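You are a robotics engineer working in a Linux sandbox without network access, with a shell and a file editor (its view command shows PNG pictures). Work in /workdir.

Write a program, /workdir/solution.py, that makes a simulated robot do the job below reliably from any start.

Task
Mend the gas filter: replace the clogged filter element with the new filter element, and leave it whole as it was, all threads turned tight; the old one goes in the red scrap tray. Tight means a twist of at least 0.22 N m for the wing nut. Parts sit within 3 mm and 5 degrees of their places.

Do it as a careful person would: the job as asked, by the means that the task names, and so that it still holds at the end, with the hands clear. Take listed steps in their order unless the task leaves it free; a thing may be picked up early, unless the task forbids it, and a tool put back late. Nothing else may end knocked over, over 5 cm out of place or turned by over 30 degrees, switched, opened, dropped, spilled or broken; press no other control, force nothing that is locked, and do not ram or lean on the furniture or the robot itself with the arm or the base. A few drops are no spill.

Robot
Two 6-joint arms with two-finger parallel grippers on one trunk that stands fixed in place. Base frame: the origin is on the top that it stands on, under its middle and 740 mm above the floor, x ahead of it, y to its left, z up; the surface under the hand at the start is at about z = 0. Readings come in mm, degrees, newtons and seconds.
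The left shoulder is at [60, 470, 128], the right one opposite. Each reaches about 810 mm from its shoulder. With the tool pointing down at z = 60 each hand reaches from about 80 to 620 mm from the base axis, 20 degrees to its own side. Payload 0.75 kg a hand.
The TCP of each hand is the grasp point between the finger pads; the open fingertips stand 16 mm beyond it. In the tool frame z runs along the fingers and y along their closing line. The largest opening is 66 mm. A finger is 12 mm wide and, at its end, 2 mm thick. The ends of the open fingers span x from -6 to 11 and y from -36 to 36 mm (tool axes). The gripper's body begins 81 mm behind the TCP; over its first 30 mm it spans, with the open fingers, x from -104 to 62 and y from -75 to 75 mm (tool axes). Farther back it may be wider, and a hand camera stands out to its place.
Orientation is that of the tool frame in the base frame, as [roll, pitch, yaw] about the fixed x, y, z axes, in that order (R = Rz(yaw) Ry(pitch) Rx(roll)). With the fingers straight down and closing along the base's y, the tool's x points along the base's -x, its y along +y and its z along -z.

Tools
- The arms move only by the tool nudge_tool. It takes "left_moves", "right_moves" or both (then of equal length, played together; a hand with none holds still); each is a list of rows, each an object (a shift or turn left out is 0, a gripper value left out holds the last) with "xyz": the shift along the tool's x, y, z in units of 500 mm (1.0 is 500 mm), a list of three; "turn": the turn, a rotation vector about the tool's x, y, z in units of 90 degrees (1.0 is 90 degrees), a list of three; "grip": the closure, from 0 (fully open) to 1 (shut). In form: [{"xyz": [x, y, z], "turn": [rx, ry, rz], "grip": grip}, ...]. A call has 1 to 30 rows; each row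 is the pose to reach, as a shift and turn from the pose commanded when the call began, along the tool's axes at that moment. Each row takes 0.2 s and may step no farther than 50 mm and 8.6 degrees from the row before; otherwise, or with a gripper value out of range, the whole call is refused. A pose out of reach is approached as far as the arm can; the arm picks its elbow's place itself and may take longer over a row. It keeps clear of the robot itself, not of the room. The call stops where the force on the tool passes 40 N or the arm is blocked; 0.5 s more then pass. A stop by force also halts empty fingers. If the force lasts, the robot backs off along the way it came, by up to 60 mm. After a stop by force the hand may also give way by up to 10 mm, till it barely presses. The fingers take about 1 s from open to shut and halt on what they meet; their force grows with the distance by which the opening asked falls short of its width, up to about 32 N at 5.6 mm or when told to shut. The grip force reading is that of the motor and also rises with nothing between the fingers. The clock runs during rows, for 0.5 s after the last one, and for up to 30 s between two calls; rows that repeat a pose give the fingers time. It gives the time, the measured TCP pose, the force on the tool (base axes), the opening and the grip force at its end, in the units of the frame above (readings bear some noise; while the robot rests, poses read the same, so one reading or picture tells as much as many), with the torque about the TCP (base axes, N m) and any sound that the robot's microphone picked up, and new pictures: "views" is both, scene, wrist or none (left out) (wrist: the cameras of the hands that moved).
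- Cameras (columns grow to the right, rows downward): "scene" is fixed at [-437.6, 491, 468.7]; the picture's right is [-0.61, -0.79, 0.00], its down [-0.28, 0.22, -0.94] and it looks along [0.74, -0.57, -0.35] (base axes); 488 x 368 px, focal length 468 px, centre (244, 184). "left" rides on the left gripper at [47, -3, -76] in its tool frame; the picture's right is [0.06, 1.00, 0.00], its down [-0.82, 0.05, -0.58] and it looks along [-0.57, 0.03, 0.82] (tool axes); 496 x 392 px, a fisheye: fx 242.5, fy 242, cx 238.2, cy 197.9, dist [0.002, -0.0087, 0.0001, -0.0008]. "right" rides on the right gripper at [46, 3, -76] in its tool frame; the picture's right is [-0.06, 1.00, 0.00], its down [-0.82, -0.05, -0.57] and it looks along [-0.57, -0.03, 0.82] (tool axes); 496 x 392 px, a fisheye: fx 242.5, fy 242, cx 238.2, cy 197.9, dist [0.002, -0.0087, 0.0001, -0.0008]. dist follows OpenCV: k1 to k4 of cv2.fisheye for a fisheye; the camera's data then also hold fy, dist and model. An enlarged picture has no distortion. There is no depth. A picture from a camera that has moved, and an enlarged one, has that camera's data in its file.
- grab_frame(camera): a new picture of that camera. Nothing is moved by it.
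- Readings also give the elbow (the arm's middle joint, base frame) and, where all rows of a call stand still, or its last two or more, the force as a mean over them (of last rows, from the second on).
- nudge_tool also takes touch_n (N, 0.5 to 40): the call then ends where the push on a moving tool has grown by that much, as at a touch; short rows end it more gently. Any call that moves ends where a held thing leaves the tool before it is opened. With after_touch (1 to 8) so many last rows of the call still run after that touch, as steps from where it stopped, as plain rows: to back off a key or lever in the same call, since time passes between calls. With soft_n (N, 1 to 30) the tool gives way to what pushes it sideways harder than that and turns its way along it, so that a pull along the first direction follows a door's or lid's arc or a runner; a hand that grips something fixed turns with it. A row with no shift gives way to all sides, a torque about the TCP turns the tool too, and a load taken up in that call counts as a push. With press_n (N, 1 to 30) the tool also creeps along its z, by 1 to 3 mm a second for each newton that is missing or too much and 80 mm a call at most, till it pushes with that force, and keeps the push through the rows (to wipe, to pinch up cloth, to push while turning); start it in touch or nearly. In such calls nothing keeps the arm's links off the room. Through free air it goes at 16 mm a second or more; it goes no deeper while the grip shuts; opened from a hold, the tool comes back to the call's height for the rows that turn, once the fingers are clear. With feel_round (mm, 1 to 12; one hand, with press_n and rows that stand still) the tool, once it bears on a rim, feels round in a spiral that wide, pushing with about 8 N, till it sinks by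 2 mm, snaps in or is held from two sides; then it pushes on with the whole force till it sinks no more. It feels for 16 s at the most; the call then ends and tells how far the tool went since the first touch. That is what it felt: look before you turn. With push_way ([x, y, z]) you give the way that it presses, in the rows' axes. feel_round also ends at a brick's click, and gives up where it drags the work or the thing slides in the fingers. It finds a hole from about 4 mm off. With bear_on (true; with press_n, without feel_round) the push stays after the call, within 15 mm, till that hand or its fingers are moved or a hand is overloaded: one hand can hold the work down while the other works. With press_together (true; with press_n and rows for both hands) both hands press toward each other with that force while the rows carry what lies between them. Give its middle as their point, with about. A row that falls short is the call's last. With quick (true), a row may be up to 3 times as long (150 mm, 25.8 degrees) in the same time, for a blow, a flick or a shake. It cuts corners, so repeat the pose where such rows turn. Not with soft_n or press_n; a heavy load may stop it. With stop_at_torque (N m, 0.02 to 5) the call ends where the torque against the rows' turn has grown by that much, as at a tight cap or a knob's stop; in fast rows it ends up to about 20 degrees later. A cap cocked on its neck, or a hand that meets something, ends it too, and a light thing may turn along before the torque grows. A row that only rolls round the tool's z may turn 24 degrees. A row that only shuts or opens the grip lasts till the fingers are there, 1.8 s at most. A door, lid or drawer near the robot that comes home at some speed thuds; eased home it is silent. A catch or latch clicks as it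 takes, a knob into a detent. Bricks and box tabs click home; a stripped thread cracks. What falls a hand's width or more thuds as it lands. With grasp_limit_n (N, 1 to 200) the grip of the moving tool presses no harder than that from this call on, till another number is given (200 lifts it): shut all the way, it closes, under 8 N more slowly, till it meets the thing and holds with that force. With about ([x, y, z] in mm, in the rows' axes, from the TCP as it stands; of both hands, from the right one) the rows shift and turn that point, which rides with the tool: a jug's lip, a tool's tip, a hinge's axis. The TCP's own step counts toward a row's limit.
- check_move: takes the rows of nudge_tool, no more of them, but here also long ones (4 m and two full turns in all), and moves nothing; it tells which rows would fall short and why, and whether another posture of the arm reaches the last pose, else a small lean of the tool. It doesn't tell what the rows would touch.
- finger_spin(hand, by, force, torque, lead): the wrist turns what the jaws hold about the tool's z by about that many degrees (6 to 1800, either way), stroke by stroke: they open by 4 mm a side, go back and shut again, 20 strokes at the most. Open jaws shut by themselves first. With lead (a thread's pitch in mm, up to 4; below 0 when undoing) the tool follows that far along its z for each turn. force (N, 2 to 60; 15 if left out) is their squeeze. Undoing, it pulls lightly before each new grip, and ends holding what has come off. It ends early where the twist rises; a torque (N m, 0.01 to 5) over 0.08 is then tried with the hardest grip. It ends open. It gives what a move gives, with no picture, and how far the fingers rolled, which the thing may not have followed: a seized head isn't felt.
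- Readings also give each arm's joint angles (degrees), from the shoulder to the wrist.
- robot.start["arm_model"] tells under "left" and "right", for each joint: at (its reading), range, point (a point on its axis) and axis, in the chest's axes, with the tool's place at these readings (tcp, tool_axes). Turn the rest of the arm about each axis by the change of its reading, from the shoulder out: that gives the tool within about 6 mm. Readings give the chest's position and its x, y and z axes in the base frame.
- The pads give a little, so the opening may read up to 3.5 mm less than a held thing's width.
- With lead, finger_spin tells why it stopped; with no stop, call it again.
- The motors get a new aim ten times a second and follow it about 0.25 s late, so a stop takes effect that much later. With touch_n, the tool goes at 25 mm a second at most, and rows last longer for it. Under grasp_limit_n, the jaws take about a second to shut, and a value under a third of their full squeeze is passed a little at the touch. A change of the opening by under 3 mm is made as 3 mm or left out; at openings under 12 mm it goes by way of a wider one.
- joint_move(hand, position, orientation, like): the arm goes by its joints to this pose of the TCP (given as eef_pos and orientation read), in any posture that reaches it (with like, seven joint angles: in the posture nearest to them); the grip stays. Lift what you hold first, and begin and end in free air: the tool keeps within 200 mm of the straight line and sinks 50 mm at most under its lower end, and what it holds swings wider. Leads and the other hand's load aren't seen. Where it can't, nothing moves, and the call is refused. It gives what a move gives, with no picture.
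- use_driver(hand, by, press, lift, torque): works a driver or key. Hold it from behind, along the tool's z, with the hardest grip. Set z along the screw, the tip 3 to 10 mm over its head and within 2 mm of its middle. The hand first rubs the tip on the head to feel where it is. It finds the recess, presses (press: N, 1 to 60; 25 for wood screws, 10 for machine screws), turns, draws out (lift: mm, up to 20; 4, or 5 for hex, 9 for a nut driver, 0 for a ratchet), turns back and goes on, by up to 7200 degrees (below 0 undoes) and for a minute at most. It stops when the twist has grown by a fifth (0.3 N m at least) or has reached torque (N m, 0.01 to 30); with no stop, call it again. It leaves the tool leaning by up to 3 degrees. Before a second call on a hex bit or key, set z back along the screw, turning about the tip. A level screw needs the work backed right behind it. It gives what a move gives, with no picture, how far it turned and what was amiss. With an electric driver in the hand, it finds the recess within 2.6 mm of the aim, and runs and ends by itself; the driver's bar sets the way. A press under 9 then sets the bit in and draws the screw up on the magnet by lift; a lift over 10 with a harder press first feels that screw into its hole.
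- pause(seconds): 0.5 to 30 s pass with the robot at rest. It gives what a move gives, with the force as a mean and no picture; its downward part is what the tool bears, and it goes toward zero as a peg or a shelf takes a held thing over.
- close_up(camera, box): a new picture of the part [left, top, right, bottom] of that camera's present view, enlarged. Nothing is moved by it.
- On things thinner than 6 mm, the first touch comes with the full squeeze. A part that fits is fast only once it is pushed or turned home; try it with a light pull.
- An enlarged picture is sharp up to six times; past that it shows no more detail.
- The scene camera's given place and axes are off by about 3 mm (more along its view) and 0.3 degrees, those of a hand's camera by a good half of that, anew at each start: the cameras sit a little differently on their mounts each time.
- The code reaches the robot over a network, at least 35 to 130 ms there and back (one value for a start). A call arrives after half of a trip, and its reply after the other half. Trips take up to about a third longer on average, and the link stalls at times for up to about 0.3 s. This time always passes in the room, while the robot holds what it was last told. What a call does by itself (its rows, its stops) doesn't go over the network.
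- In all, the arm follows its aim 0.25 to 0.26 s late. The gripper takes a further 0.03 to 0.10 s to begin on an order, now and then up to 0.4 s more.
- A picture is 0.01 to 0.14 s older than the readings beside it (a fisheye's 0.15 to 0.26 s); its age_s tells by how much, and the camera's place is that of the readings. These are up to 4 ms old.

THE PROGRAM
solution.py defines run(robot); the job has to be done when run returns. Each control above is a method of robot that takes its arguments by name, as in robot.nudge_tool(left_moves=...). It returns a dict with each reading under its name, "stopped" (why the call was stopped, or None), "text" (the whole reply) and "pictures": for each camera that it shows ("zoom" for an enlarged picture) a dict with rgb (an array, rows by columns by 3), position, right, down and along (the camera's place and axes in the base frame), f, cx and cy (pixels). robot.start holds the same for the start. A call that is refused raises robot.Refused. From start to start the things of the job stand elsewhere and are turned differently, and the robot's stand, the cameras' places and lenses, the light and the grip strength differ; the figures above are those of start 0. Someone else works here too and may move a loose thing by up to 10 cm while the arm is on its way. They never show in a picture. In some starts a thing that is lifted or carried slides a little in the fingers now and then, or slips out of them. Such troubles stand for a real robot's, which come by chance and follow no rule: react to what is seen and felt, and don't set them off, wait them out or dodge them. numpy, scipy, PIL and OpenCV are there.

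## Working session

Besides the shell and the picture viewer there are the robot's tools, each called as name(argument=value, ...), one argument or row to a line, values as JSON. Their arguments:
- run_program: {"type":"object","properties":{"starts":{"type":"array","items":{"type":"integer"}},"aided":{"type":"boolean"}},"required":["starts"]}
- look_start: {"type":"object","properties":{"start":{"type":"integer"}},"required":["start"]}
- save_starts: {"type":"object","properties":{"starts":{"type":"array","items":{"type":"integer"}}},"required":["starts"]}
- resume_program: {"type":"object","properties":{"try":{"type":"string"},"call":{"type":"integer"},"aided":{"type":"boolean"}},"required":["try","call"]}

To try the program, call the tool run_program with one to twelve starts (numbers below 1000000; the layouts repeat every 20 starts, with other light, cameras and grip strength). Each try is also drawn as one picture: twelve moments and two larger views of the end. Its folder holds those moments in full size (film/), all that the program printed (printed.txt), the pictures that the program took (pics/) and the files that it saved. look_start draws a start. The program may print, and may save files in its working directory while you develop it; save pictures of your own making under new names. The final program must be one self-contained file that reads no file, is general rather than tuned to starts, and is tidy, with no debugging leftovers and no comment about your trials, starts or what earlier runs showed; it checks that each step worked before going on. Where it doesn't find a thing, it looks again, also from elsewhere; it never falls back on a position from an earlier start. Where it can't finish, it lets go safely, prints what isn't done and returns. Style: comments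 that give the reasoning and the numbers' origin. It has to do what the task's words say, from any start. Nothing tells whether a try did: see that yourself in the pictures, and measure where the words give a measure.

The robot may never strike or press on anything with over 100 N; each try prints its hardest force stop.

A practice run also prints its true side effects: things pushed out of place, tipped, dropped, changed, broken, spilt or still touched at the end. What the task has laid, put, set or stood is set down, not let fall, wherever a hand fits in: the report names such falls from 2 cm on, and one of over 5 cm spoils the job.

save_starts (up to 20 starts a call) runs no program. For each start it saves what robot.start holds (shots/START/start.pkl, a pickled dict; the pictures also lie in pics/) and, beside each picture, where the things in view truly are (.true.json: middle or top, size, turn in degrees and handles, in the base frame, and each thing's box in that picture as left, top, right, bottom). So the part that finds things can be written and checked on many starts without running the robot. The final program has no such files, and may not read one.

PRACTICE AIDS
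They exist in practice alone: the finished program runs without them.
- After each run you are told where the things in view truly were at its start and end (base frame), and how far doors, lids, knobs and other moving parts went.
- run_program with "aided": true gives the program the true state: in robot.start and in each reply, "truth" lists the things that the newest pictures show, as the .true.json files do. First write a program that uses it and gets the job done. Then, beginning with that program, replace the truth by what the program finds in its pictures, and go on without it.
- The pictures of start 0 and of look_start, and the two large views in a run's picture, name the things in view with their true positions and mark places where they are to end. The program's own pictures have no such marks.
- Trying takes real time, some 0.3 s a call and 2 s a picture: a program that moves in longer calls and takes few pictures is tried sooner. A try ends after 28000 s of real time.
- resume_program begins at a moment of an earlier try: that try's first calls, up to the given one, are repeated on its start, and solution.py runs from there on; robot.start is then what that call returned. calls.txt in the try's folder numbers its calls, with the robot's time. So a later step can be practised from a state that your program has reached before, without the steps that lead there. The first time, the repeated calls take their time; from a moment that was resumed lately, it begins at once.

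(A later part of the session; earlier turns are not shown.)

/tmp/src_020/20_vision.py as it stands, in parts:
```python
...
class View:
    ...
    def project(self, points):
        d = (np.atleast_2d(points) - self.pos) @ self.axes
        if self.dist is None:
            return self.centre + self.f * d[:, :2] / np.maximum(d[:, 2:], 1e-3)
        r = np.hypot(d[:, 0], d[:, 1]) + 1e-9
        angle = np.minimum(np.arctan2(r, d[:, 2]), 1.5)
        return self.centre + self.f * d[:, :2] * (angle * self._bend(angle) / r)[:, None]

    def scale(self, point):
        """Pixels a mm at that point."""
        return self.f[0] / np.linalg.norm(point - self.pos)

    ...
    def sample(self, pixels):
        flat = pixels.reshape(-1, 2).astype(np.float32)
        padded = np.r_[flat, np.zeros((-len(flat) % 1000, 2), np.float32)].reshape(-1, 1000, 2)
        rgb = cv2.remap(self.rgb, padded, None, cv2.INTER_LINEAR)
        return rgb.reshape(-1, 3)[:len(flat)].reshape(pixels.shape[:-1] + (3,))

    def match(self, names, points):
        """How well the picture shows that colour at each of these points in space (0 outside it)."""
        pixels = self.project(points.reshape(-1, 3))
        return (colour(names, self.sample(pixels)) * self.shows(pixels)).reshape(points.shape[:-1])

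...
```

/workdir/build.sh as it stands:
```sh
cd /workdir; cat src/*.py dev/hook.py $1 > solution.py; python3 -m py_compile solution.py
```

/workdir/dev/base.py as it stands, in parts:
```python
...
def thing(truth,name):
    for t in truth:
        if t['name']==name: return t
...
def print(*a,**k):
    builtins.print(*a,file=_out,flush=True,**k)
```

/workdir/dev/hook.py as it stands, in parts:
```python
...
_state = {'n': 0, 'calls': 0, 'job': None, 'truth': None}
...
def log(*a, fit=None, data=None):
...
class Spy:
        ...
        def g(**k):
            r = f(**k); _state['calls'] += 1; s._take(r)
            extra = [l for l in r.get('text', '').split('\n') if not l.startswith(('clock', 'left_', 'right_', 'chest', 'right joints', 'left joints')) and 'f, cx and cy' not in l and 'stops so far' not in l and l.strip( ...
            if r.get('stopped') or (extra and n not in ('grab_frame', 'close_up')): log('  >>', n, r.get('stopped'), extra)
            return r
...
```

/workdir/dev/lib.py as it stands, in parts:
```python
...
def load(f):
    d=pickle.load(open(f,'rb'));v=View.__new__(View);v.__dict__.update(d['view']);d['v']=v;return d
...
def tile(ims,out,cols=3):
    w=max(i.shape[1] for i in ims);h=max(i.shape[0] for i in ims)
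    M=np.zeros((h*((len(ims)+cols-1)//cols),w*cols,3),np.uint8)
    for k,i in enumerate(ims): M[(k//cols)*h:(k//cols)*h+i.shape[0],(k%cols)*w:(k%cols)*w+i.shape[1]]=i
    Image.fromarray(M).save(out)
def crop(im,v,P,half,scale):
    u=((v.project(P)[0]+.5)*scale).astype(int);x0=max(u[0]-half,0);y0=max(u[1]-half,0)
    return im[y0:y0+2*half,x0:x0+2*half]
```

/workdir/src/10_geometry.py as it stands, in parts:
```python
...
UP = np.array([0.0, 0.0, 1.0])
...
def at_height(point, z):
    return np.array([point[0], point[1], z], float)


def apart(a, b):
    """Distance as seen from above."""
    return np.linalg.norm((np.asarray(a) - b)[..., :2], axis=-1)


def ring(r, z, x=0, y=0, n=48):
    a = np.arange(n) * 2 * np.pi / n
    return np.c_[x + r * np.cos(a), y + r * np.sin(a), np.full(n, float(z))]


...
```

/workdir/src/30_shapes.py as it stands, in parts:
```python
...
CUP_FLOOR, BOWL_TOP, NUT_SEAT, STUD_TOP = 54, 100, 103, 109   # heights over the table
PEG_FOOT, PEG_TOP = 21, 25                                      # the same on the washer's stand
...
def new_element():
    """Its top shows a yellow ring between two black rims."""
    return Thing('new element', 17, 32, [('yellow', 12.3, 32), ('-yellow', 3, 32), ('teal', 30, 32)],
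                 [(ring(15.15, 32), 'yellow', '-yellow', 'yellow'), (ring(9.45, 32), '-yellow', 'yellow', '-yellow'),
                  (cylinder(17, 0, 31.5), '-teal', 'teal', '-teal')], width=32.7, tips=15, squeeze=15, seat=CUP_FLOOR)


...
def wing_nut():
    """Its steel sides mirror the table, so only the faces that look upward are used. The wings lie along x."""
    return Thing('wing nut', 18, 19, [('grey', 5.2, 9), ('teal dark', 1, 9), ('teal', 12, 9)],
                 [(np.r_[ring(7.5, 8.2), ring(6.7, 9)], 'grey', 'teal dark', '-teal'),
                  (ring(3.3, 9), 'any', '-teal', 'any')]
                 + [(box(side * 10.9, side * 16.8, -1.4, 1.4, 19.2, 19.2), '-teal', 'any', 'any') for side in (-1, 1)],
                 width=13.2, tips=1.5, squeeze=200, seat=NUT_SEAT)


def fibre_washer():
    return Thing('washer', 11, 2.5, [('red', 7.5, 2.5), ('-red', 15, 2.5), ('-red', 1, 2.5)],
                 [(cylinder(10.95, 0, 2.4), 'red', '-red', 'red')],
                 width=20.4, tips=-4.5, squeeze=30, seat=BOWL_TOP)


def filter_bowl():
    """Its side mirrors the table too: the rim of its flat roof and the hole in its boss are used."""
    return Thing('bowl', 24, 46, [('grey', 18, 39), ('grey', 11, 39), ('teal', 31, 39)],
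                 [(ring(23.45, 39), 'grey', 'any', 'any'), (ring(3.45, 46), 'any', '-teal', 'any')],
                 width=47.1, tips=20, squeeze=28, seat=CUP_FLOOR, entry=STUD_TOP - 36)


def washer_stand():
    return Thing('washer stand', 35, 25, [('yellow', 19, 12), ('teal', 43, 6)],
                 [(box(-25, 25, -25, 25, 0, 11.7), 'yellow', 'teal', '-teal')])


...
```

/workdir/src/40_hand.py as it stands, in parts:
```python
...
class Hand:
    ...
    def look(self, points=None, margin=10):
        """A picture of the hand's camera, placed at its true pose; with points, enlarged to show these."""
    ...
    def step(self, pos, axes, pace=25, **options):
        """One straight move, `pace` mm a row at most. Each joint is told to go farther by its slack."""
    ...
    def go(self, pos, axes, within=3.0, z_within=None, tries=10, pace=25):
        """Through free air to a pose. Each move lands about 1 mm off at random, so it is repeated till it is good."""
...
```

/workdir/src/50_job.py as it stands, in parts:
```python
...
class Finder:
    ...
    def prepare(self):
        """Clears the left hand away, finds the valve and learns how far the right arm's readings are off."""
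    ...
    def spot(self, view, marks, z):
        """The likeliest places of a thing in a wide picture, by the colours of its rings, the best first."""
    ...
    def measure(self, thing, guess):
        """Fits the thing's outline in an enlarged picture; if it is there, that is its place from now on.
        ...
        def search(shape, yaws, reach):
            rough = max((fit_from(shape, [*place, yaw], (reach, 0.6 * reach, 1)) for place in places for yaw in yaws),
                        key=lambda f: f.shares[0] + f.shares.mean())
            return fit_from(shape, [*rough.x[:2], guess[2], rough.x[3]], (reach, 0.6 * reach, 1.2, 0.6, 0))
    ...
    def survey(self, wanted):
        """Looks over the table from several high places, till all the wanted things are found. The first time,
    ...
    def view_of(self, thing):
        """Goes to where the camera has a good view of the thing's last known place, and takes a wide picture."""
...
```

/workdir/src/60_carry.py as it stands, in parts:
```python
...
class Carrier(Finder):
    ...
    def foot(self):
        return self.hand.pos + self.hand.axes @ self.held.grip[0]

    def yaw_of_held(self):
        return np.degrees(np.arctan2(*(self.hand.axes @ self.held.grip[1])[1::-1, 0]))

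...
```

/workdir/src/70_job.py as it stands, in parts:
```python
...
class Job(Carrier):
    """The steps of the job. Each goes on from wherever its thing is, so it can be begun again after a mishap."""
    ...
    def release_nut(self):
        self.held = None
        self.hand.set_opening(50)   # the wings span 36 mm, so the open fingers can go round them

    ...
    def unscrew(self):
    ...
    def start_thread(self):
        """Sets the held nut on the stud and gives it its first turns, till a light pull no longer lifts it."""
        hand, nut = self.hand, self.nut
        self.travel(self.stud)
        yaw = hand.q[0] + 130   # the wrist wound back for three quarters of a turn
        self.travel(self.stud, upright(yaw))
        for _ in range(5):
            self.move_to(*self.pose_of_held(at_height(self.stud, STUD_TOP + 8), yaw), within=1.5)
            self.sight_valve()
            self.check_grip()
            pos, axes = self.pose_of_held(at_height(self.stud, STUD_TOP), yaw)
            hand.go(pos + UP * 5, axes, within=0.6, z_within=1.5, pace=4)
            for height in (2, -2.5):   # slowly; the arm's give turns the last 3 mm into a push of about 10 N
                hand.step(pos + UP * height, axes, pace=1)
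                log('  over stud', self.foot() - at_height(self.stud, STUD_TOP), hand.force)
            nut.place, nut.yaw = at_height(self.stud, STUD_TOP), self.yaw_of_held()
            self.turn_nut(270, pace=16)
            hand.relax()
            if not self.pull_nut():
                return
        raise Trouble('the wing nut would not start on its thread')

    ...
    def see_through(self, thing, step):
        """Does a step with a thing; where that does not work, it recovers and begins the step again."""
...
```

```bash
cd /workdir && n=$(grep -n "===== screw" runs/037_start185/dbg.txt | cut -d: -f1); grep -m1 "measure wing nut" runs/037_start185/dbg.txt | cut -c1-150; sed -n "$n,$((n+62))p" runs/037_start185/dbg.txt | grep -v -E "check_move" | cut -c1-165
```

```text
[172] measure wing nut [ 101.3  -161.89    0.44  136.34] [-0.51 -0.08  0.44] [47 28 13 25] [0.73 1.   0.57 0.86] [0.14 0.05 0.4  0.2 ] fits/022_measur
[431] ===== screw the wing nut on tight 
[438]   wings 138.0 37.81 13.54 
[438] measure wing nut [ 100.34 -161.71    0.34  136.96] [-0.96  0.18 -0.09] [52 28 15 25] [0.83 1.   0.65 0.96] [0.12 0.03 0.6  0.22] fits/085_measure.jpg data/086_
[439] best_pose -20.54 lean 0.0 score 35.0 35.0 
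[443]   wings 115.5 8.02 7.49 
[443] measure wing nut [ 100.34 -161.71    0.34    0.  ] [0. 0. 0.] [0 0 0 0] [0. 0. 0. 0.] [ 6.   6.   1.2 20. ] fits/087_measure.jpg data/088_measure.pkl
[450]   wings 163.5 6.67 6.65 
[450] measure wing nut [ 100.34 -161.71    0.34    0.  ] [0. 0. 0.] [0 0 0 0] [0. 0. 0. 0.] [ 6.   6.   1.2 20. ] fits/089_measure.jpg data/090_measure.pkl
[450]   spot [  20. -206.    0.] 0.33 
[450]   spot [ 152. -250.    0.] 0.3 
[452]   wings 138.0 19.06 18.74 
[452] measure wing nut [  19.4  -208.42    0.01   -7.9 ] [-0.6  -2.42  0.01] [9 3 0 0] [0.12 0.09 0.   0.  ] [0.27 0.31 1.19 6.5 ] fits/091_measure.jpg data/092_meas
[454]   wings 157.5 15.05 13.31 
[454] measure wing nut [ 153.37 -247.6    -0.09    2.14] [ 1.37  2.4  -0.09] [7 1 0 3] [0.12 0.04 0.   0.15] [0.48 0.57 1.13 1.37] fits/093_measure.jpg data/094_meas
[456]       miss 2 [-1.12 -4.4   5.  ] [ 0.6 -6.5 -5. ] [ 81.46  -6.3   85.34   1.36 101.16  81.58] 
[461] survey 0  data/095_survey.pkl
[461]   spot [ 285. -184.    0.] 0.33 
[463]   wings 135.0 14.35 12.24 
[463] measure wing nut [ 285.07 -185.22    0.02    0.1 ] [ 0.07 -1.22  0.02] [7 5 0 0] [0.14 0.23 0.   0.  ] [ 0.52  0.5   1.19 18.12] fits/096_measure.jpg data/097_
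[466] survey 1  data/098_survey.pkl
[469] survey 2  data/099_survey.pkl
[469]   spot [ 306. -404.    0.] 0.32 
[471]   wings 135.0 13.72 12.79 
[471] measure wing nut [ 305.85 -404.94   -0.06   -0.5 ] [-0.15 -0.94 -0.06] [7 5 0 4] [0.14 0.23 0.   0.22] [0.51 0.45 1.17 1.28] fits/100_measure.jpg data/101_meas
[475] survey 3  data/102_survey.pkl
[478] survey 4  data/103_survey.pkl
[483] survey 5  data/104_survey.pkl
[483]   spot [ 466. -272.    0.] 0.35 
[485]   wings 4.5 12.91 11.95 
[485] measure wing nut [ 464.91 -271.2    -0.02    0.7 ] [-1.09  0.8  -0.02] [6 5 1 0] [0.12 0.23 0.05 0.  ] [0.65 0.13 1.18 0.92] fits/105_measure.jpg data/106_meas
[489] survey 6  data/107_survey.pkl
[489]   spot [   1.67 -187.67    0.  ] 0.35 
[491]   wings 121.5 19.6 14.03 
[491] measure wing nut [   0.93 -179.07    0.01   -2.61] [-0.74  8.6   0.01] [6 3 0 0] [0.12 0.14 0.   0.  ] [ 0.9   0.69  1.18 12.  ] fits/108_measure.jpg data/109_
[495] survey 7  data/110_survey.pkl
[495] MISHAP not found: wing nut 
[498]       travel higher 137.12 135.0 
[504]   wings 40.5 7.81 7.17 
[504] measure wing nut [ 100.34 -161.71    0.34    0.  ] [0. 0. 0.] [0 0 0 0] [0. 0. 0. 0.] [ 6.   6.   1.2 20. ] fits/111_measure.jpg data/112_measure.pkl
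[504]   spot [  18. -204.    0.] 0.38 
[504]   spot [ 152. -251.    0.] 0.31 
[506]   wings 121.5 37.81 17.85 
[506] measure wing nut [  10.06 -198.2     0.31  121.77] [-7.94  5.8   0.31] [59 34 21 24] [0.76 1.   0.75 0.77] [0.11 0.09 0.49 0.15] fits/113_measure.jpg data/114_
[511]   wings 123.0 37.2 13.26 
[511] measure wing nut [  10.03 -198.54   -0.35  122.44] [-0.04 -0.34 -0.67] [45 28 14 22] [0.71 1.   0.61 0.88] [0.13 0.04 0.62 0.26] fits/115_measure.jpg data/116_
[512] best_pose -35.06 lean 0.0 score 35.0 35.0 
[517]   wings 121.5 37.77 15.42 
[517] measure wing nut [  11.   -198.36   -0.34  121.62] [0.98 0.18 0.02] [41 28 15 22] [0.64 1.   0.68 0.79] [0.14 0.11 0.43 0.23] fits/117_measure.jpg data/118_mea
[523]   shut on wing nut (high -0.5) pos [  12.41 -200.06   16.63] rot [ -0.21  -0.03 -34.39] F [0.2 0.6 0.8] T [ 0.17  0.11 -0.07] w 13.0 32.8 q6 134.46 t 637.6 
[526]     [-0.58 -0.02  0.32  0.14  0.06 -0.54] [21 37 27 22] [-0.72 -0.02  0.48  0.13  0.92 -1.06] [21 37 25 29] 
[526] grip wing nut [-0.58 -0.02  0.32  0.14  0.06 -0.54] origin [ 1.58 -0.05 17.29] [21 37 27 22] [0.25 1.   0.96 0.58] [0.17 0.03 0.29 0.21 0.28 0.17] fits/119_gri
[536] sight [-0.24  0.14  0.06 -0.14  0.36  0.04] [184  27  14  22   6   8   0  14  16] [0.19 0.21 0.13 0.08 0.09 0.04] fits/121_sight.jpg
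[538]     [ 0.42 -0.04 -0.73 -0.02 -0.28  0.22] [22 37 22 23] [-0.7  -0.08  1.14 -0.06 -0.07  0.05] [21 34 28 27] 
[538] grip wing nut [ 0.42 -0.04 -0.73 -0.02 -0.28  0.22] origin [ 1.96 -0.08 16.56] [22 37 22 23] [0.26 1.   0.76 0.61] [0.22 0.03 0.4  0.19 0.28 0.13] fits/122_gri
[548]   over stud [0.75 2.34 3.18] [0.9 1.1 3.6] 
[549]   >> nudge_tool stopped in row 3 (right hand): the force on the tool passed its limit at 40 N (the readings are from after the stop); the commanded pose is now
[549]   over stud [0.96 0.19 1.33] [0.3 0.6 0. ] 
[550]   rolled pos [208.87 -54.45 126.18] rot [ -0.    -0.25 -70.58] F [1.7 3.1 0.6] T [-0.06  0.06  0.07] w 13.0 32.8 q6 139.7 t 676.8 
[552]   pulled 10.7 pos [208.53 -57.18 136.9 ] rot [ -0.97  -0.67 -71.13] F [ 0.8  1.  -4.8] T [ 0.24 -0.01  0.02] w 13.0 33.6 q6 140.23 t 680.3 
[558] sight [-0.32 -0.06 -0.09 -0.07  0.32  0.  ] [188  26   8  20   8   8   0  14  18] [0.19 0.21 0.13 0.08 0.08 0.04] fits/124_sight.jpg
[560]     [-0.23  0.01 -0.25  0.04 -0.04 -0.52] [21 36 21 25] [-1.42 -0.07  1.68 -0.08  0.46 -0.71] [21 33 27 22] 
```

```bash
cd /workdir && cat dev/lib.py | head -40; sed -n 1,75p src/20_vision.py; ls runs/037_start185/pics | grep -E "^(44[89]|45[0-2]|50[2-6])" | tr '\n' ' '; ls runs/037_start185/pics | wc -l
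```

```text
import sys,os,glob,pickle,json
import numpy as np
_src=''.join(open(f).read() for f in sorted(glob.glob('/workdir/src/*.py')))+open('/workdir/dev/hook.py').read()
exec(compile(_src,'src','exec'),globals())
def load(f):
    d=pickle.load(open(f,'rb'));v=View.__new__(View);v.__dict__.update(d['view']);d['v']=v;return d
def draw(v,solids,scale=2,col=(255,0,255),im=None,crop=None):
    if im is None: im=cv2.resize(np.clip(v.rgb,0,255).astype(np.uint8),None,fx=scale,fy=scale,interpolation=cv2.INTER_CUBIC)
    for V in solids:
        a,b,t=Edges._outline(v,V)
        for p in v.project(V[a]*(1-t)+V[b]*t):
            if np.abs(p).max()<2000: cv2.circle(im,tuple(int(x) for x in np.round((p+.5)*scale-.5)),1 if scale>1 else 0,col,-1)
    return im
def tile(ims,out,cols=3):
    w=max(i.shape[1] for i in ims);h=max(i.shape[0] for i in ims)
    M=np.zeros((h*((len(ims)+cols-1)//cols),w*cols,3),np.uint8)
    for k,i in enumerate(ims): M[(k//cols)*h:(k//cols)*h+i.shape[0],(k%cols)*w:(k%cols)*w+i.shape[1]]=i
    Image.fromarray(M).save(out)
def crop(im,v,P,half,scale):
    u=((v.project(P)[0]+.5)*scale).astype(int);x0=max(u[0]-half,0);y0=max(u[1]-half,0)
    return im[y0:y0+2*half,x0:x0+2*half]
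# ---------------------------------------------------------------- pictures

TABLE_RGB = np.array([80.0, 120.0, 122.0])   # each picture is scaled till the teal top reads this

# Linear colour mixes that fall across an edge; being linear, blur does not shift their steepest point.
CUES = {'teal': (-1, .5, .5), 'yellow': (.5, .5, -1), 'green': (-.5, 1, -.5), 'red': (1, -.5, -.5),
        'light': (1 / 3, 1 / 3, 1 / 3)}
CUES.update({'-' + name: tuple(-x for x in mix) for name, mix in list(CUES.items())})


def colour(names, rgb):
    """How well (0 to 1) pixels match one of the named colours. Hues are shares of the brightness,
    so that shade does not change them; 'yellow' also takes in brass and wood."""
    r, g, b = rgb[..., 0], rgb[..., 1], rgb[..., 2]
    mean = (r + g + b) / 3
    s = mean + 10
    tests = {
        'teal': lambda: ramp((np.minimum(g, b) - r) / s, .10, .22) * ramp(np.abs(g - b) / s, .25, .15),
        'yellow': lambda: (ramp((np.minimum(r, g) - b) / s, .15, .32) * ramp((r - g) / s, -.1, 0)
                           * ramp((r - g) / s, .65, .5)),
        'green': lambda: ramp((g - np.maximum(r, b)) / s, .08, .2),
        'red': lambda: ramp((r - g) / s, .35, .6) * ramp((g - b) / s, .35, .2),
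        'grey': lambda: ramp((rgb.max(-1) - rgb.min(-1)) / s, .25, .12) * ramp(mean, 38, 55),
        'brown': lambda: ramp((r - b) / s, .08, .18) * ramp((r - g) / s, .55, .4) * ramp(mean, 125, 100),
        'dark': lambda: ramp(mean, 60, 40),
        'any': lambda: np.ones_like(mean),
    }
    return np.max([1 - tests[n[1:]]() if n[0] == '-' else tests[n]() for n in names.split()], axis=0)


class View:
    """A picture, balanced on the table's colour, and the pose of its camera."""

    def __init__(self, picture, gain=(1, 1, 1)):
        self.pos = np.array(picture['position'], float)
        u, _, vt = np.linalg.svd(np.c_[picture['right'], picture['down'], picture['along']])
        self.axes = u @ vt
        self.f = np.array([picture['f'], picture.get('fy', picture['f'])])
        self.centre = np.array([picture['cx'], picture['cy']]) - 0.5   # pixel middles lie on whole numbers here
        self.dist = picture['dist'] if picture.get('model') == 'fisheye' else None
        rgb = picture['rgb'].astype(np.float32)
        few = rgb[::3, ::3]
        table = colour('teal', few) > 0.5
        self.gain = TABLE_RGB / np.median(few[table], axis=0) if table.mean() > 0.05 else np.array(gain)
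        self.rgb = (rgb * self.gain).astype(np.float32)
        self.size = np.array(rgb.shape[1::-1])

    def moved(self, change, pivot):
        """The same picture with its camera shifted by change[:3] and turned by change[3:] about pivot."""
        other, turn = copy.copy(self), rotation(change[3:6])
        other.pos, other.axes = pivot + change[:3] + turn @ (self.pos - pivot), turn @ self.axes
        return other

    def _bend(self, angle):
        return 1 + sum(k * angle ** (2 * i + 2) for i, k in enumerate(self.dist))

    def project(self, points):
        d = (np.atleast_2d(points) - self.pos) @ self.axes
        if self.dist is None:
            return self.centre + self.f * d[:, :2] / np.maximum(d[:, 2:], 1e-3)
        r = np.hypot(d[:, 0], d[:, 1]) + 1e-9
        angle = np.minimum(np.arctan2(r, d[:, 2]), 1.5)
        return self.centre + self.f * d[:, :2] * (angle * self._bend(angle) / r)[:, None]

    def scale(self, point):
        """Pixels a mm at that point."""
        return self.f[0] / np.linalg.norm(point - self.pos)

    def rays(self, pixels):
        x = (np.atleast_2d(pixels) - self.centre) / self.f
        if self.dist is None:
            d = np.c_[x, np.ones(len(x))]
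        else:
            angle = bent = np.linalg.norm(x, axis=1) + 1e-9
            for _ in range(5):
196
```

```bash
cd /workdir && cat > /tmp/v.py <<'E'
import sys;sys.path.insert(0,'/workdir/dev')
from lib import *
ims=[]
for f in sorted(glob.glob('runs/037_start185/data/*survey.pkl'))[-8:]:
    d=load(f);v=d['v'];P=np.array([10,-198.4,9.])
    im=cv2.resize(np.clip(v.rgb,0,255).astype(np.uint8),None,fx=5,fy=5,interpolation=cv2.INTER_CUBIC)
    u=v.project(P)[0];print(f[-14:],u,v.scale(P))
    if (u>0).all() and (u<v.size).all():
        for p in v.project(P+ring(5.2,0,n=12)): cv2.circle(im,tuple(int(x) for x in (p+.5)*5),1,(255,0,255),-1)
        ims.append(crop(im,v,P,130,5))
tile(ims,'/tmp/a.png',4)
E
python3 /tmp/v.py; grep -n "grab_frame" runs/037_start185/calls.txt | awk '$1+0>440' | head -3; ls runs/037_start185/pics | sed -n '140,150p' | tr '\n' ' '
```

```text
095_survey.pkl [123.08  -5.6 ] 0.5848306118678063
098_survey.pkl [181.2  -77.35] 0.5521124046105486
099_survey.pkl [274.75 -37.61] 0.6129297274298587
102_survey.pkl [314.44 145.51] 0.5897882566095668
103_survey.pkl [378.36 -44.03] 0.6204309052869934
104_survey.pkl [149.53 -78.46] 0.5470416751265609
107_survey.pkl [239.05 217.97] 0.6616862414378101
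110_survey.pkl [384.17 -85.7 ] 0.5712373808936374
448:448 550.3 s grab_frame
461:461 562.7 s grab_frame
466:466 567.7 s grab_frame
495_right.png 497_zoom.json 497_zoom.png 499_zoom.json 499_zoom.png 501_zoom.json 501_zoom.png 508_right.json 508_right.png 510_zoom.json 510_zoom.png 
```

View /tmp/a.png

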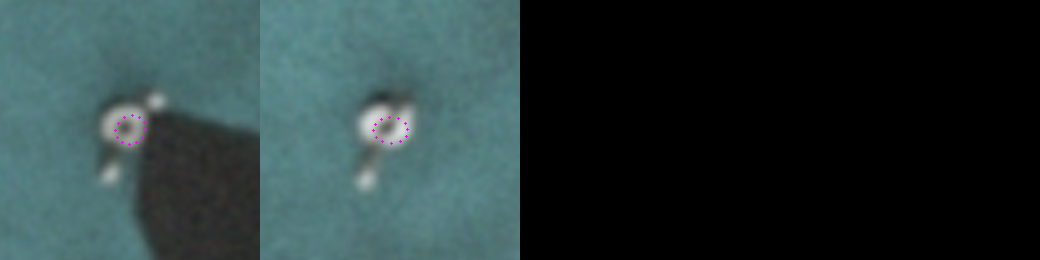

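```bash
cd /workdir && cat > dev/nutspot.py <<'E'
import sys,re;sys.path.insert(0,'/workdir/dev')
from lib import *
from multiprocessing import Pool
cases=[]
for d in sorted(glob.glob('runs/0[23]*_start*')):
    if not os.path.exists(d+'/dbg.txt'): continue
    nut=None;pend=[]
    for l in open(d+'/dbg.txt'):
        m=re.search(r'measure wing nut \[([^\]]*)\] \[[^\]]*\] \[[^\]]*\] \[([^\]]*)\]',l)
        if m and float(m[2].split()[0])>.55:
            p=np.array([float(x) for x in m[1].split()[:3]])
            if nut is not None and (np.linalg.norm(p-nut)<8): cases+=[(f,p) for f,s in pend]
            elif nut is not None: cases+=[(f,p) for f,s in pend if s]
            pend=[];nut=p
        m=re.search(r'(data/\d+_(survey|in)\.pkl)',l)
        if m and nut is not None: pend.append((d+'/'+m[1],m[2]=='survey'))
        if '===== screw' in l and nut is not None: cases+=[(f,nut) for f,s in pend];pend=[]
V={'old':[('grey',5.2,9),('teal dark',1,9),('teal',12,9)],
   'a':[('grey',5.2,9),('teal',12,9)],
   'b':[('grey',5.2,9),('teal',13,9),('teal',24,9)],
   'c':[('grey',5.2,9),('teal',14,9)],
   'd':[('grey',5.2,9),('grey',4,9),('teal',14,9)]}
def one(c):
    f,p=c;v=load(f)['v'];u=v.project(p+UP*9)[0]
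    if (u<12).any() or (u>v.size-12).any(): return None
    vis=v.match('teal',p+ring(22,9,n=12)).mean()>.6 and v.match('grey',p+UP*9+np.mgrid[-8:9:2,-8:9:2,0:1].reshape(3,-1).T).mean()>.1
    if not vis: return None
    out={}
    for k,marks in V.items():
        name,radius,height=marks[0]
        grid=np.mgrid[-110:560:2,-520:340:2,0:1].reshape(3,-1).T
        grid=grid[v.match(name,grid[:,None]+ring(radius,height,n=2)).max(1)>.5]
        s=np.prod([v.match(n,grid[:,None]+ring(r,h,n=12)).mean(1) for n,r,h in marks],axis=0)
        best=None;false=[]
        while s.max()>.15 and len(false)<6:
            near=apart(grid,grid[s.argmax()])<28;g=grid[near&(s>.9*s.max())].mean(0)
            if apart(g,p)<20 and best is None: best=(s.max(),apart(g,p),len(false))
            else: false.append(s.max())
            s[near]=0
        out[k]=(best or (0,99,9),false[0] if false else 0)
    return f,v.scale(p),out
if __name__=='__main__':
    R=[r for r in Pool(6).map(one,cases) if r]
    print(len(cases),len(R),'scale',np.percentile([r[1] for r in R],[0,50,100]))
    for k in V:
        b=np.array([r[2][k][0] for r in R]);f=np.array([r[2][k][1] for r in R])
        print(k,'score pct',np.percentile(b[:,0],[0,10,50]),'off',np.percentile(b[:,1],[50,90,100]),'rank>0',(b[:,2]>0).sum(),'rank>2',(b[:,2]>2).sum(),'good',((b[:,0]>.3)&(b[:,2]<3)&(b[:,1]<10)).sum(),'false',np.percentile(f,[50,90,100]))
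E
nproc; timeout 550 python3 dev/nutspot.py
```

```text
2
237 99 scale [0.5  0.59 1.02]
old score pct [0.3  0.36 0.4 ] off [ 5.41 12.19 15.14] rank>0 0 rank>2 0 good 70 false [0.27 0.3  0.39]
a score pct [0.58 0.84 0.88] off [2.48 4.24 5.56] rank>0 0 rank>2 0 good 99 false [0.56 0.58 0.62]
b score pct [0.48 0.86 0.91] off [2.53 4.27 5.56] rank>0 0 rank>2 0 good 99 false [0.39 0.41 0.43]
c score pct [0.64 0.9  0.94] off [2.78 4.3  6.05] rank>0 0 rank>2 0 good 99 false [0.6  0.63 0.65]
d score pct [0.64 0.88 0.93] off [2.6  4.24 5.56] rank>0 0 rank>2 0 good 99 false [0.6  0.63 0.65]
```

```bash
cd /workdir && sed -i "s/\[('grey', 5.2, 9), ('teal dark', 1, 9), ('teal', 12, 9)\]/[('grey', 5.2, 9), ('teal', 13, 9), ('teal', 24, 9)]/" src/30_shapes.py && grep -n "'grey', 5.2" src/30_shapes.py && cat > dev/allspot.py <<'E'
import sys,re;sys.path.insert(0,'/workdir/dev')
from lib import *
from multiprocessing import Pool
T={'bowl':(filter_bowl(),0),'washer':(fibre_washer(),PEG_FOOT),'washer stand':(washer_stand(),0),'new element':(new_element(),0)}
name=sys.argv[1];thing,z=T[name]
V={'old':thing.marks}
for k,a in enumerate(sys.argv[2:]): V['v%d'%k]=eval(a)
cases=[]
for d in sorted(glob.glob('runs/03[2-7]_start*')):
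    if not os.path.exists(d+'/dbg.txt'): continue
    P=None;pend=[]
    for l in open(d+'/dbg.txt'):
        m=re.search(r'measure %s \[([^\]]*)\] \[[^\]]*\] \[[^\]]*\] \[([^\]]*)\]'%name,l)
        if m and float(m[2].split()[0])>.55:
            p=np.array([float(x) for x in m[1].split()[:3]])
            if P is not None and np.linalg.norm(p-P)<12: cases+=[(f,p) for f in pend]
            pend=[];P=p
        m=re.search(r'(data/\d+_(survey|in)\.pkl)',l)
        if m and P is not None: pend.append(d+'/'+m[1])
def one(c):
    f,p=c;v=load(f)['v'];p=at_height(p,z);u=v.project(p+UP*thing.height)[0]
    if (u<25).any() or (u>v.size-25).any(): return None
    n0,r0,h0=thing.marks[0]
    if v.match('dark',p+ring(r0,h0,n=12)).mean()>.3: return None
    out={}
    for k,marks in V.items():
        n0,radius,height=marks[0];step=max(2,radius/3.5)
        grid=np.mgrid[-110:560:step,-520:340:step,z:z+1].reshape(3,-1).T
        grid=grid[v.match(n0,grid[:,None]+ring(radius,height,n=2)).max(1)>.5]
        if not len(grid): out[k]=((0,99,9),0);continue
        s=np.prod([v.match(n,grid[:,None]+ring(r,h,n=12)).mean(1) for n,r,h in marks],axis=0)
        best=None;false=[]
        while s.max()>.15 and len(false)<6:
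            near=apart(grid,grid[s.argmax()])<28;g=grid[near&(s>.9*s.max())].mean(0)
            if apart(g,p)<22 and best is None: best=(s.max(),apart(g,p),len(false))
            else: false.append(s.max())
            s[near]=0
        out[k]=(best or (0,99,9),false[0] if false else 0)
    return f,v.scale(p),out,p
if __name__=='__main__':
    R=[r for r in Pool(2).map(one,cases[-150:]) if r]
    print(name,len(cases),len(R),'scale',np.percentile([r[1] for r in R],[0,50,100]))
    for k in V:
        b=np.array([r[2][k][0] for r in R]);f=np.array([r[2][k][1] for r in R])
        print(' ',k,'score',np.percentile(b[:,0],[0,10,50]),'off',np.percentile(b[:,1],[50,90,100]),'rank>0',(b[:,2]>0).sum(),'good',((b[:,0]>.3)&(b[:,2]<3)&(b[:,1]<11)).sum(),'false',np.percentile(f,[50,90,100]))
    pickle.dump(R,open('/tmp/R_%s.pkl'%name.replace(' ','_'),'wb'))
E
for n in bowl washer "washer stand" "new element"; do timeout 140 python3 dev/allspot.py "$n" 2>&1 | tail -3; done
```

```text
64:    return Thing('wing nut', 18, 19, [('grey', 5.2, 9), ('teal', 13, 9), ('teal', 24, 9)],
bowl 110 42 scale [0.41 0.55 0.78]
  old score [0.   0.37 0.93] off [ 3.18 16.18 99.  ] rank>0 5 good 36 false [0.46 0.5  0.62]
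washer 110 45 scale [0.44 0.49 0.6 ]
  old score [0.   0.   0.25] off [ 4.3 99.  99. ] rank>0 28 good 15 false [0.28 0.29 0.31]
washer stand 149 89 scale [0.52 0.58 0.64]
  old score [0.   0.78 0.88] off [ 1.97  5.21 99.  ] rank>0 3 good 88 false [0.42 0.65 0.79]
new element 273 75 scale [0.48 0.6  0.65]
  old score [0.   0.39 1.  ] off [ 1.58  6.45 99.  ] rank>0 7 good 68 false [0.24 0.28 0.32]
```

```bash
cd /workdir && cat > /tmp/v.py <<'E'
import sys;sys.path.insert(0,'/workdir/dev')
from lib import *
ims=[]
for n,th,mx in (('washer',fibre_washer(),12),('bowl',filter_bowl(),6),('new_element',new_element(),6)):
    R=pickle.load(open('/tmp/R_%s.pkl'%n,'rb'))
    bad=[r for r in R if not(r[2]['old'][0][0]>.3 and r[2]['old'][0][2]<3 and r[2]['old'][0][1]<11)]
    for f,s,o,p in bad[::max(1,len(bad)//mx)][:mx]:
        v=load(f)['v'];im=cv2.resize(np.clip(v.rgb,0,255).astype(np.uint8),None,fx=3,fy=3,interpolation=cv2.INTER_CUBIC)
        c=crop(im,v,p+UP*th.height,80,3).copy()
        cv2.putText(c,'%.2f %s'%(o['old'][0][0],f.split('_')[-1][:2]),(2,12),0,.45,(255,255,0),1);ims.append(c)
tile(ims,'/tmp/a.png',6)
E
python3 /tmp/v.py
```

```text
(no output)
```

View /tmp/a.png

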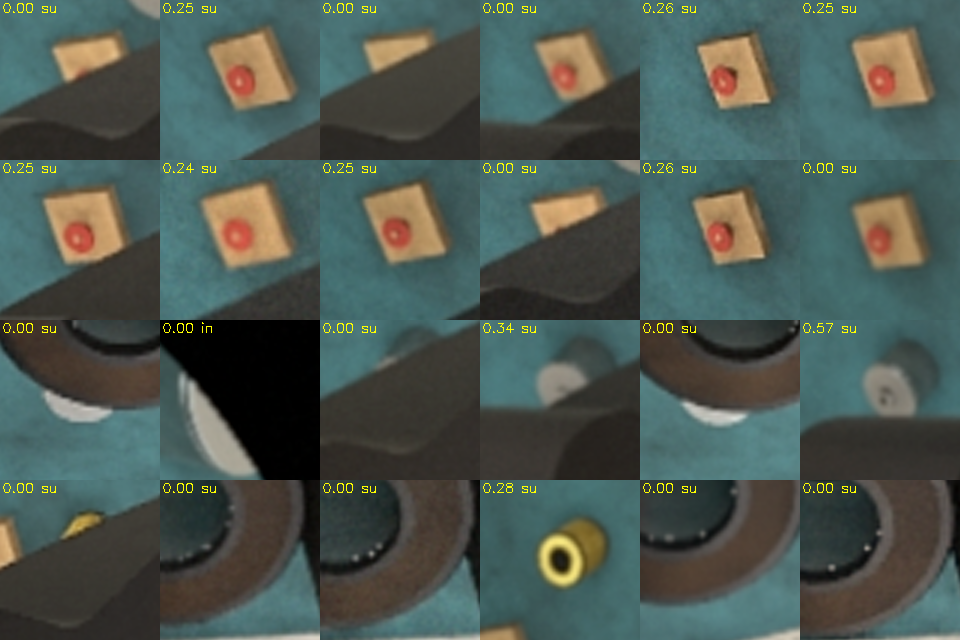

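```bash
cd /workdir && timeout 250 python3 dev/allspot.py washer "[('red',7.5,2.5),('-red',15,2.5)]" "[('red',6.5,2.5),('-red',16,2.5)]" "[('red',6.5,2.5),('-red',16,2.5),('-red',26,2.5)]" | tail -4; timeout 250 python3 dev/allspot.py "new element" "[('yellow',12.3,32),('-yellow',3,32),('teal',36,24)]" "[('yellow',12.3,32),('dark teal',3,32),('teal',34,20)]"| tail -3; python3 - <<'E'
import sys;sys.path.insert(0,'/workdir/dev')
from lib import *
R=pickle.load(open('/tmp/R_new_element.pkl','rb'))
for f,s,o,p in R:
    if 0<o['old'][0][0]<.8:
        v=load(f)['v'];g=np.mgrid[-12:13:2,-12:13:2,0:1].reshape(3,-1).T+p
        C=np.array([v.match(n,g[:,None]+ring(r,h,n=12)).mean(1) for n,r,h in new_element().marks]);k=C.prod(0).argmax()
        print(f[5:],round(s,2),C[:,k],g[k]-p,v.sample(v.project(g[k]+ring(12.3,32,n=3))).astype(int).tolist(),[round(o[x][0][0],2) for x in o])
E
```

```text
  old score [0.   0.   0.25] off [ 4.3 99.  99. ] rank>0 28 good 15 false [0.28 0.29 0.31]
  v0 score [0.   0.19 1.  ] off [ 2.94 61.92 99.  ] rank>0 6 good 39 false [0.54 0.62 0.94]
  v1 score [0.   0.23 1.  ] off [ 3.  62.2 99. ] rank>0 6 good 40 false [0.58 0.66 1.  ]
  v2 score [0.   0.23 1.  ] off [ 3.  62.2 99. ] rank>0 5 good 40 false [0.39 0.48 1.  ]
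  old score [0.   0.39 1.  ] off [ 1.58  6.45 99.  ] rank>0 7 good 68 false [0.24 0.28 0.32]
  v0 score [0.   0.44 1.  ] off [ 1.58  7.   99.  ] rank>0 7 good 68 false [0.26 0.42 0.48]
  v1 score [0.   0.71 1.  ] off [ 1.84  4.52 99.  ] rank>0 5 good 70 false [0.21 0.25 0.28]
035_start172/data/044_survey.pkl 0.57 [1.   0.97 0.91] [-2.  0.  0.] [[212, 195, 108], [224, 207, 118], [227, 215, 126]] [np.float32(0.71), np.float32(0.83), np.float32(0.88)]
036_start175/data/045_survey.pkl 0.51 [1.   1.   0.82] [-2.  2.  0.] [[271, 239, 135], [249, 222, 127], [258, 231, 138]] [np.float32(0.73), np.float32(0.92), np.float32(1.0)]
036_start176/data/017_survey.pkl 0.62 [1.   0.95 1.  ] [-2.  0.  0.] [[273, 244, 139], [273, 251, 145], [277, 255, 143]] [np.float32(0.68), np.float32(0.68), np.float32(1.0)]
036_start179/data/043_survey.pkl 0.51 [1.   0.35 0.83] [ 0. -2.  0.] [[235, 220, 122], [223, 205, 112], [201, 189, 110]] [np.float32(0.28), np.float32(0.29), np.float32(1.0)]
036_start182/data/013_survey.pkl 0.55 [1.   1.   0.58] [0. 2. 0.] [[271, 241, 132], [280, 250, 133], [269, 241, 141]] [np.float32(0.46), np.float32(0.59), np.float32(0.77)]
036_start182/data/043_survey.pkl 0.48 [1.   0.53 0.82] [-2.  2.  0.] [[247, 229, 129], [244, 222, 125], [232, 218, 133]] [np.float32(0.36), np.float32(0.47), np.float32(0.91)]
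036_start183/data/016_survey.pkl 0.58 [1.   1.   0.65] [0. 0. 0.] [[283, 268, 158], [281, 265, 156], [288, 269, 156]] [np.float32(0.64), np.float32(0.72), np.float32(0.75)]
036_start184/data/043_survey.pkl 0.54 [1.   0.84 0.84] [0. 2. 0.] [[277, 243, 131], [257, 226, 125], [272, 241, 134]] [np.float32(0.58), np.float32(0.69), np.float32(0.98)]
037_start185/data/045_survey.pkl 0.54 [1.   0.88 0.83] [0. 2. 0.] [[261, 243, 140], [255, 238, 133], [241, 227, 131]] [np.float32(0.57), np.float32(0.69), np.float32(0.99)]
037_start186/data/015_survey.pkl 0.6 [0.72 1.   1.  ] [2. 2. 0.] [[208, 208, 140], [208, 212, 140], [201, 200, 129]] [np.float32(0.69), np.float32(0.69), np.float32(0.77)]
037_start188/data/015_survey.pkl 0.58 [1.   0.98 0.89] [-2. -2.  0.] [[265, 263, 158], [263, 248, 146], [229, 217, 131]] [np.float32(0.74), np.float32(0.82), np.float32(0.98)]
037_start195/data/045_survey.pkl 0.52 [1.   0.77 0.77] [0. 0. 0.] [[244, 220, 123], [246, 219, 120], [246, 224, 132]] [np.float32(0.49), np.float32(0.65), np.float32(1.0)]
037_start198/data/013_survey.pkl 0.64 [0.51 1.   1.  ] [-2. -2.  0.] [[194, 203, 136], [194, 202, 135], [191, 199, 135]] [np.float32(0.45), np.float32(0.45), np.float32(0.69)]
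037_start198/data/015_survey.pkl 0.6 [0.64 0.76 0.99] [-8. -8.  0.] [[126, 129, 91], [164, 168, 121], [72, 64, 27]] [np.float32(0.43), np.float32(0.43), np.float32(0.45)]
```

```bash
cd /workdir && python3 - <<'E'
p='src/30_shapes.py';s=open(p).read()
s=s.replace("[('yellow', 12.3, 32), ('-yellow', 3, 32), ('teal', 30, 32)]","[('yellow', 12.3, 32), ('dark teal', 3, 32), ('teal', 34, 20)]")
s=s.replace("[('red', 7.5, 2.5), ('-red', 15, 2.5), ('-red', 1, 2.5)]","[('red', 6.5, 2.5), ('-red', 16, 2.5), ('-red', 21, 2.5), ('-red', 26, 2.5)]")
s=s.replace('''def fibre_washer():
''','''def fibre_washer():
    """From afar its hole blurs away; the wide rings tell it from a corner of the red tray."""
''')
open(p,'w').write(s)
p='src/70_job.py';s=open(p).read()
old=s[s.index("            hand.go(pos + UP * 5, axes, within=0.6"):s.index("            nut.place, nut.yaw = at_height(self.stud, STUD_TOP), self.yaw_of_held()")]
new='''            hand.go(pos + UP * 6, axes, within=0.6, z_within=1.5, pace=4)
            # The arm's give turns the last 3 mm into a push of about 10 N. Where it overshoots instead,
            # the touch stops it and takes the push off, so that step is made again.
            for height in (2, -2.5, -2.5, -2.5):
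                touched = hand.step(pos + UP * height, axes, pace=1, touch_n=18)
                log('  over stud', self.foot() - at_height(self.stud, STUD_TOP), hand.force, touched and touched[:60])
                if height < 0 and not touched:
                    break
'''
s=s.replace(old,new)
open(p,'w').write(s)
E
cat > dev/t_nut.py <<'E'
def run(robot):
    robot=Spy(robot)
    job=Job(robot);_state['job']=job
    try:
        job.prepare()
        job.survey([job.new,job.stand,job.tray])
        for k in range(2):
            view=job.view_of(job.tray) if k else job.hand.look()
            for z in (PEG_FOOT,0):
                for g in job.spot(view,job.washer.marks[:2],z):
                    log('FALSEWASHER',g,apart(g,job.stud),job.measure(fibre_washer(),g))
        for k in range(8):
            log('===== cycle',k)
            job.see_through(job.nut,lambda:job.unscrew() if not job.held else None)
            job.see_through(job.nut,job.start_thread)
    except Exception as e:
        log(traceback.format_exc());print('CRASH',repr(e)[:200])
E
sh build.sh dev/t_nut.py
```

```text
(no output)
```

run_program(
  starts=[194,173,185,190],
  aided=true,
)

```text
start 194: the program ran to its end; ended at 338 s after 281 calls; force stops 0; side effects: none; picture: runs/038_start194/film.png
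truly, at the start (base frame, mm): new filter element middle [227.0, -148.0, 16.0], turned -49.0 degrees; filter bowl middle [270.0, 40.0, 77.0], turned -90.0 degrees; red fibre washer middle [270.0, 40.0, 101.0], turned -90.0 degrees; wing nut middle [270.0, 40.0, 112.0], turned -90.0 degrees; scrap top [139.0, 223.0, 4.0], turned -122.0 degrees; washer stand middle [330.0, -200.0, 13.0], turned -90.0 degrees; red scrap tray middle [139.0, 223.0, 15.0], turned -122.0 degrees; leaflet middle [568.0, 138.0, 133.0], turned -73.0 degrees
truly, at the end (base frame, mm): new filter element middle [227.0, -148.0, 16.0], turned -49.0 degrees; filter bowl middle [270.0, 40.0, 77.0], turned -90.0 degrees; red fibre washer middle [270.0, 40.0, 102.0], turned -90.0 degrees; wing nut middle [270.0, 40.0, 118.0], turned 101.0 degrees; scrap top [139.0, 223.0, 4.0], turned -122.0 degrees; red scrap tray middle [139.0, 223.0, 15.0], turned -122.0 degrees; washer stand middle [330.0, -200.0, 13.0], turned -90.0 degrees; leaflet middle [568.0, 138.0, 133.0], turned -73.0 degrees
CRASH AttributeError("'NoneType' object has no attribute 'grip'")

start 173: the program ran to its end; ended at 273 s after 212 calls; force stops 0; side effects: none; picture: runs/038_start173/film.png
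truly, at the start (base frame, mm): new filter element middle [366.0, -23.0, 16.0], turned -163.0 degrees; filter bowl middle [270.0, -60.0, 77.0], turned -90.0 degrees; red fibre washer middle [270.0, -60.0, 101.0], turned -90.0 degrees; wing nut middle [270.0, -60.0, 112.0], turned -90.0 degrees; scrap top [212.0, 194.0, 4.0], turned -123.0 degrees; red scrap tray middle [212.0, 194.0, 15.0], turned -123.0 degrees; leaflet middle [538.0, -78.0, 133.0], turned -92.0 degrees; washer stand middle [330.0, -300.0, 13.0], turned -90.0 degrees
truly, at the end (base frame, mm): new filter element middle [366.0, -23.0, 16.0], turned -163.0 degrees; filter bowl middle [270.0, -60.0, 77.0], turned -90.0 degrees; red fibre washer middle [270.0, -60.0, 102.0], turned -90.0 degrees; wing nut middle [270.0, -60.0, 118.0], turned 93.0 degrees; scrap top [212.0, 194.0, 4.0], turned -123.0 degrees; leaflet middle [538.0, -78.0, 133.0], turned -92.0 degrees; washer stand middle [330.0, -300.0, 13.0], turned -90.0 degrees; red scrap tray middle [212.0, 194.0, 15.0], turned -123.0 degrees
CRASH AttributeError("'NoneType' object has no attribute 'grip'")

start 185: the program ran to its end; ended at 289 s after 212 calls; force stops 0; side effects: none; picture: runs/038_start185/film.png
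truly, at the start (base frame, mm): new filter element middle [89.0, -261.0, 16.0], turned 122.0 degrees; filter bowl middle [220.0, -60.0, 77.0], turned -90.0 degrees; red fibre washer middle [220.0, -60.0, 101.0], turned -90.0 degrees; wing nut middle [220.0, -60.0, 112.0], turned -90.0 degrees; scrap top [121.0, 240.0, 4.0], turned -107.0 degrees; leaflet middle [470.0, 65.0, 133.0], turned -96.0 degrees; washer stand middle [280.0, -300.0, 13.0], turned -90.0 degrees; red scrap tray middle [121.0, 240.0, 15.0], turned -107.0 degrees
truly, at the end (base frame, mm): new filter element middle [89.0, -261.0, 16.0], turned 122.0 degrees; filter bowl middle [220.0, -60.0, 77.0], turned -90.0 degrees; red fibre washer middle [220.0, -60.0, 102.0], turned -90.0 degrees; wing nut middle [220.0, -60.0, 118.0], turned 95.0 degrees; scrap top [121.0, 240.0, 4.0], turned -107.0 degrees; leaflet middle [470.0, 65.0, 133.0], turned -96.0 degrees; washer stand middle [280.0, -300.0, 13.0], turned -90.0 degrees; red scrap tray middle [121.0, 240.0, 15.0], turned -107.0 degrees; pipe tee middle [611.0, 500.0, 24.0], turned -65.0 degrees
CRASH AttributeError("'NoneType' object has no attribute 'grip'")

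start 190: the program ran to its end; ended at 284 s after 216 calls; force stops 0; side effects: none; picture: runs/038_start190/film.png
truly, at the start (base frame, mm): new filter element middle [186.0, -286.0, 16.0], turned -115.0 degrees; filter bowl middle [270.0, -160.0, 77.0], turned -90.0 degrees; red fibre washer middle [270.0, -160.0, 101.0], turned -90.0 degrees; wing nut middle [270.0, -160.0, 112.0], turned -90.0 degrees; scrap top [157.0, 88.0, 4.0], turned -117.0 degrees; washer stand middle [330.0, -400.0, 13.0], turned -90.0 degrees
truly, at the end (base frame, mm): new filter element middle [186.0, -286.0, 16.0], turned -115.0 degrees; filter bowl middle [270.0, -160.0, 77.0], turned -90.0 degrees; red fibre washer middle [270.0, -160.0, 102.0], turned -90.0 degrees; wing nut middle [270.0, -160.0, 118.0], turned 93.0 degrees; scrap top [157.0, 88.0, 4.0], turned -117.0 degrees; leaflet middle [493.0, -44.0, 133.0], turned -100.0 degrees; washer stand middle [330.0, -400.0, 13.0], turned -90.0 degrees; red scrap tray middle [157.0, 88.0, 15.0], turned -117.0 degrees
CRASH AttributeError("'NoneType' object has no attribute 'grip'")
```

```bash
cd /workdir && grep -h -A0 FALSEWASHER runs/038_start*/dbg.txt | cut -c1-100 | head -20; python3 - <<'E'
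p='dev/t_nut.py';s=open(p).read()
s=s.replace("job.see_through(job.nut,lambda:job.unscrew() if not job.held else None)","job.release_nut();job.see_through(job.nut,job.unscrew)")
a=s.index("        job.survey(");b=s.index("        for k in range(8)")
s=s[:a]+s[b:]
open(p,'w').write(s)
E
sh build.sh dev/t_nut.py
```

```text
[50] FALSEWASHER [229.33 259.11  21.  ] 312.87 False 
--
[52] FALSEWASHER [199.78 115.56  21.  ] 178.39 False 
--
[54] FALSEWASHER [276.67 -18.    21.  ] 37.87 False 
--
[56] FALSEWASHER [231. 288.   0.] 341.48 False 
--
[58] FALSEWASHER [198.75 132.75   0.  ] 194.97 False 
--
[60] FALSEWASHER [281.2  -8.8   0. ] 48.12 False 
--
[65] FALSEWASHER [118. 178.  21.] 270.7 False 
--
[67] FALSEWASHER [262. 236.  21.] 288.21 False 
--
[69] FALSEWASHER [206.86 119.43  21.  ] 179.8 False 
--
[71] FALSEWASHER [201.   127.33   0.  ] 189.12 False 
--
```

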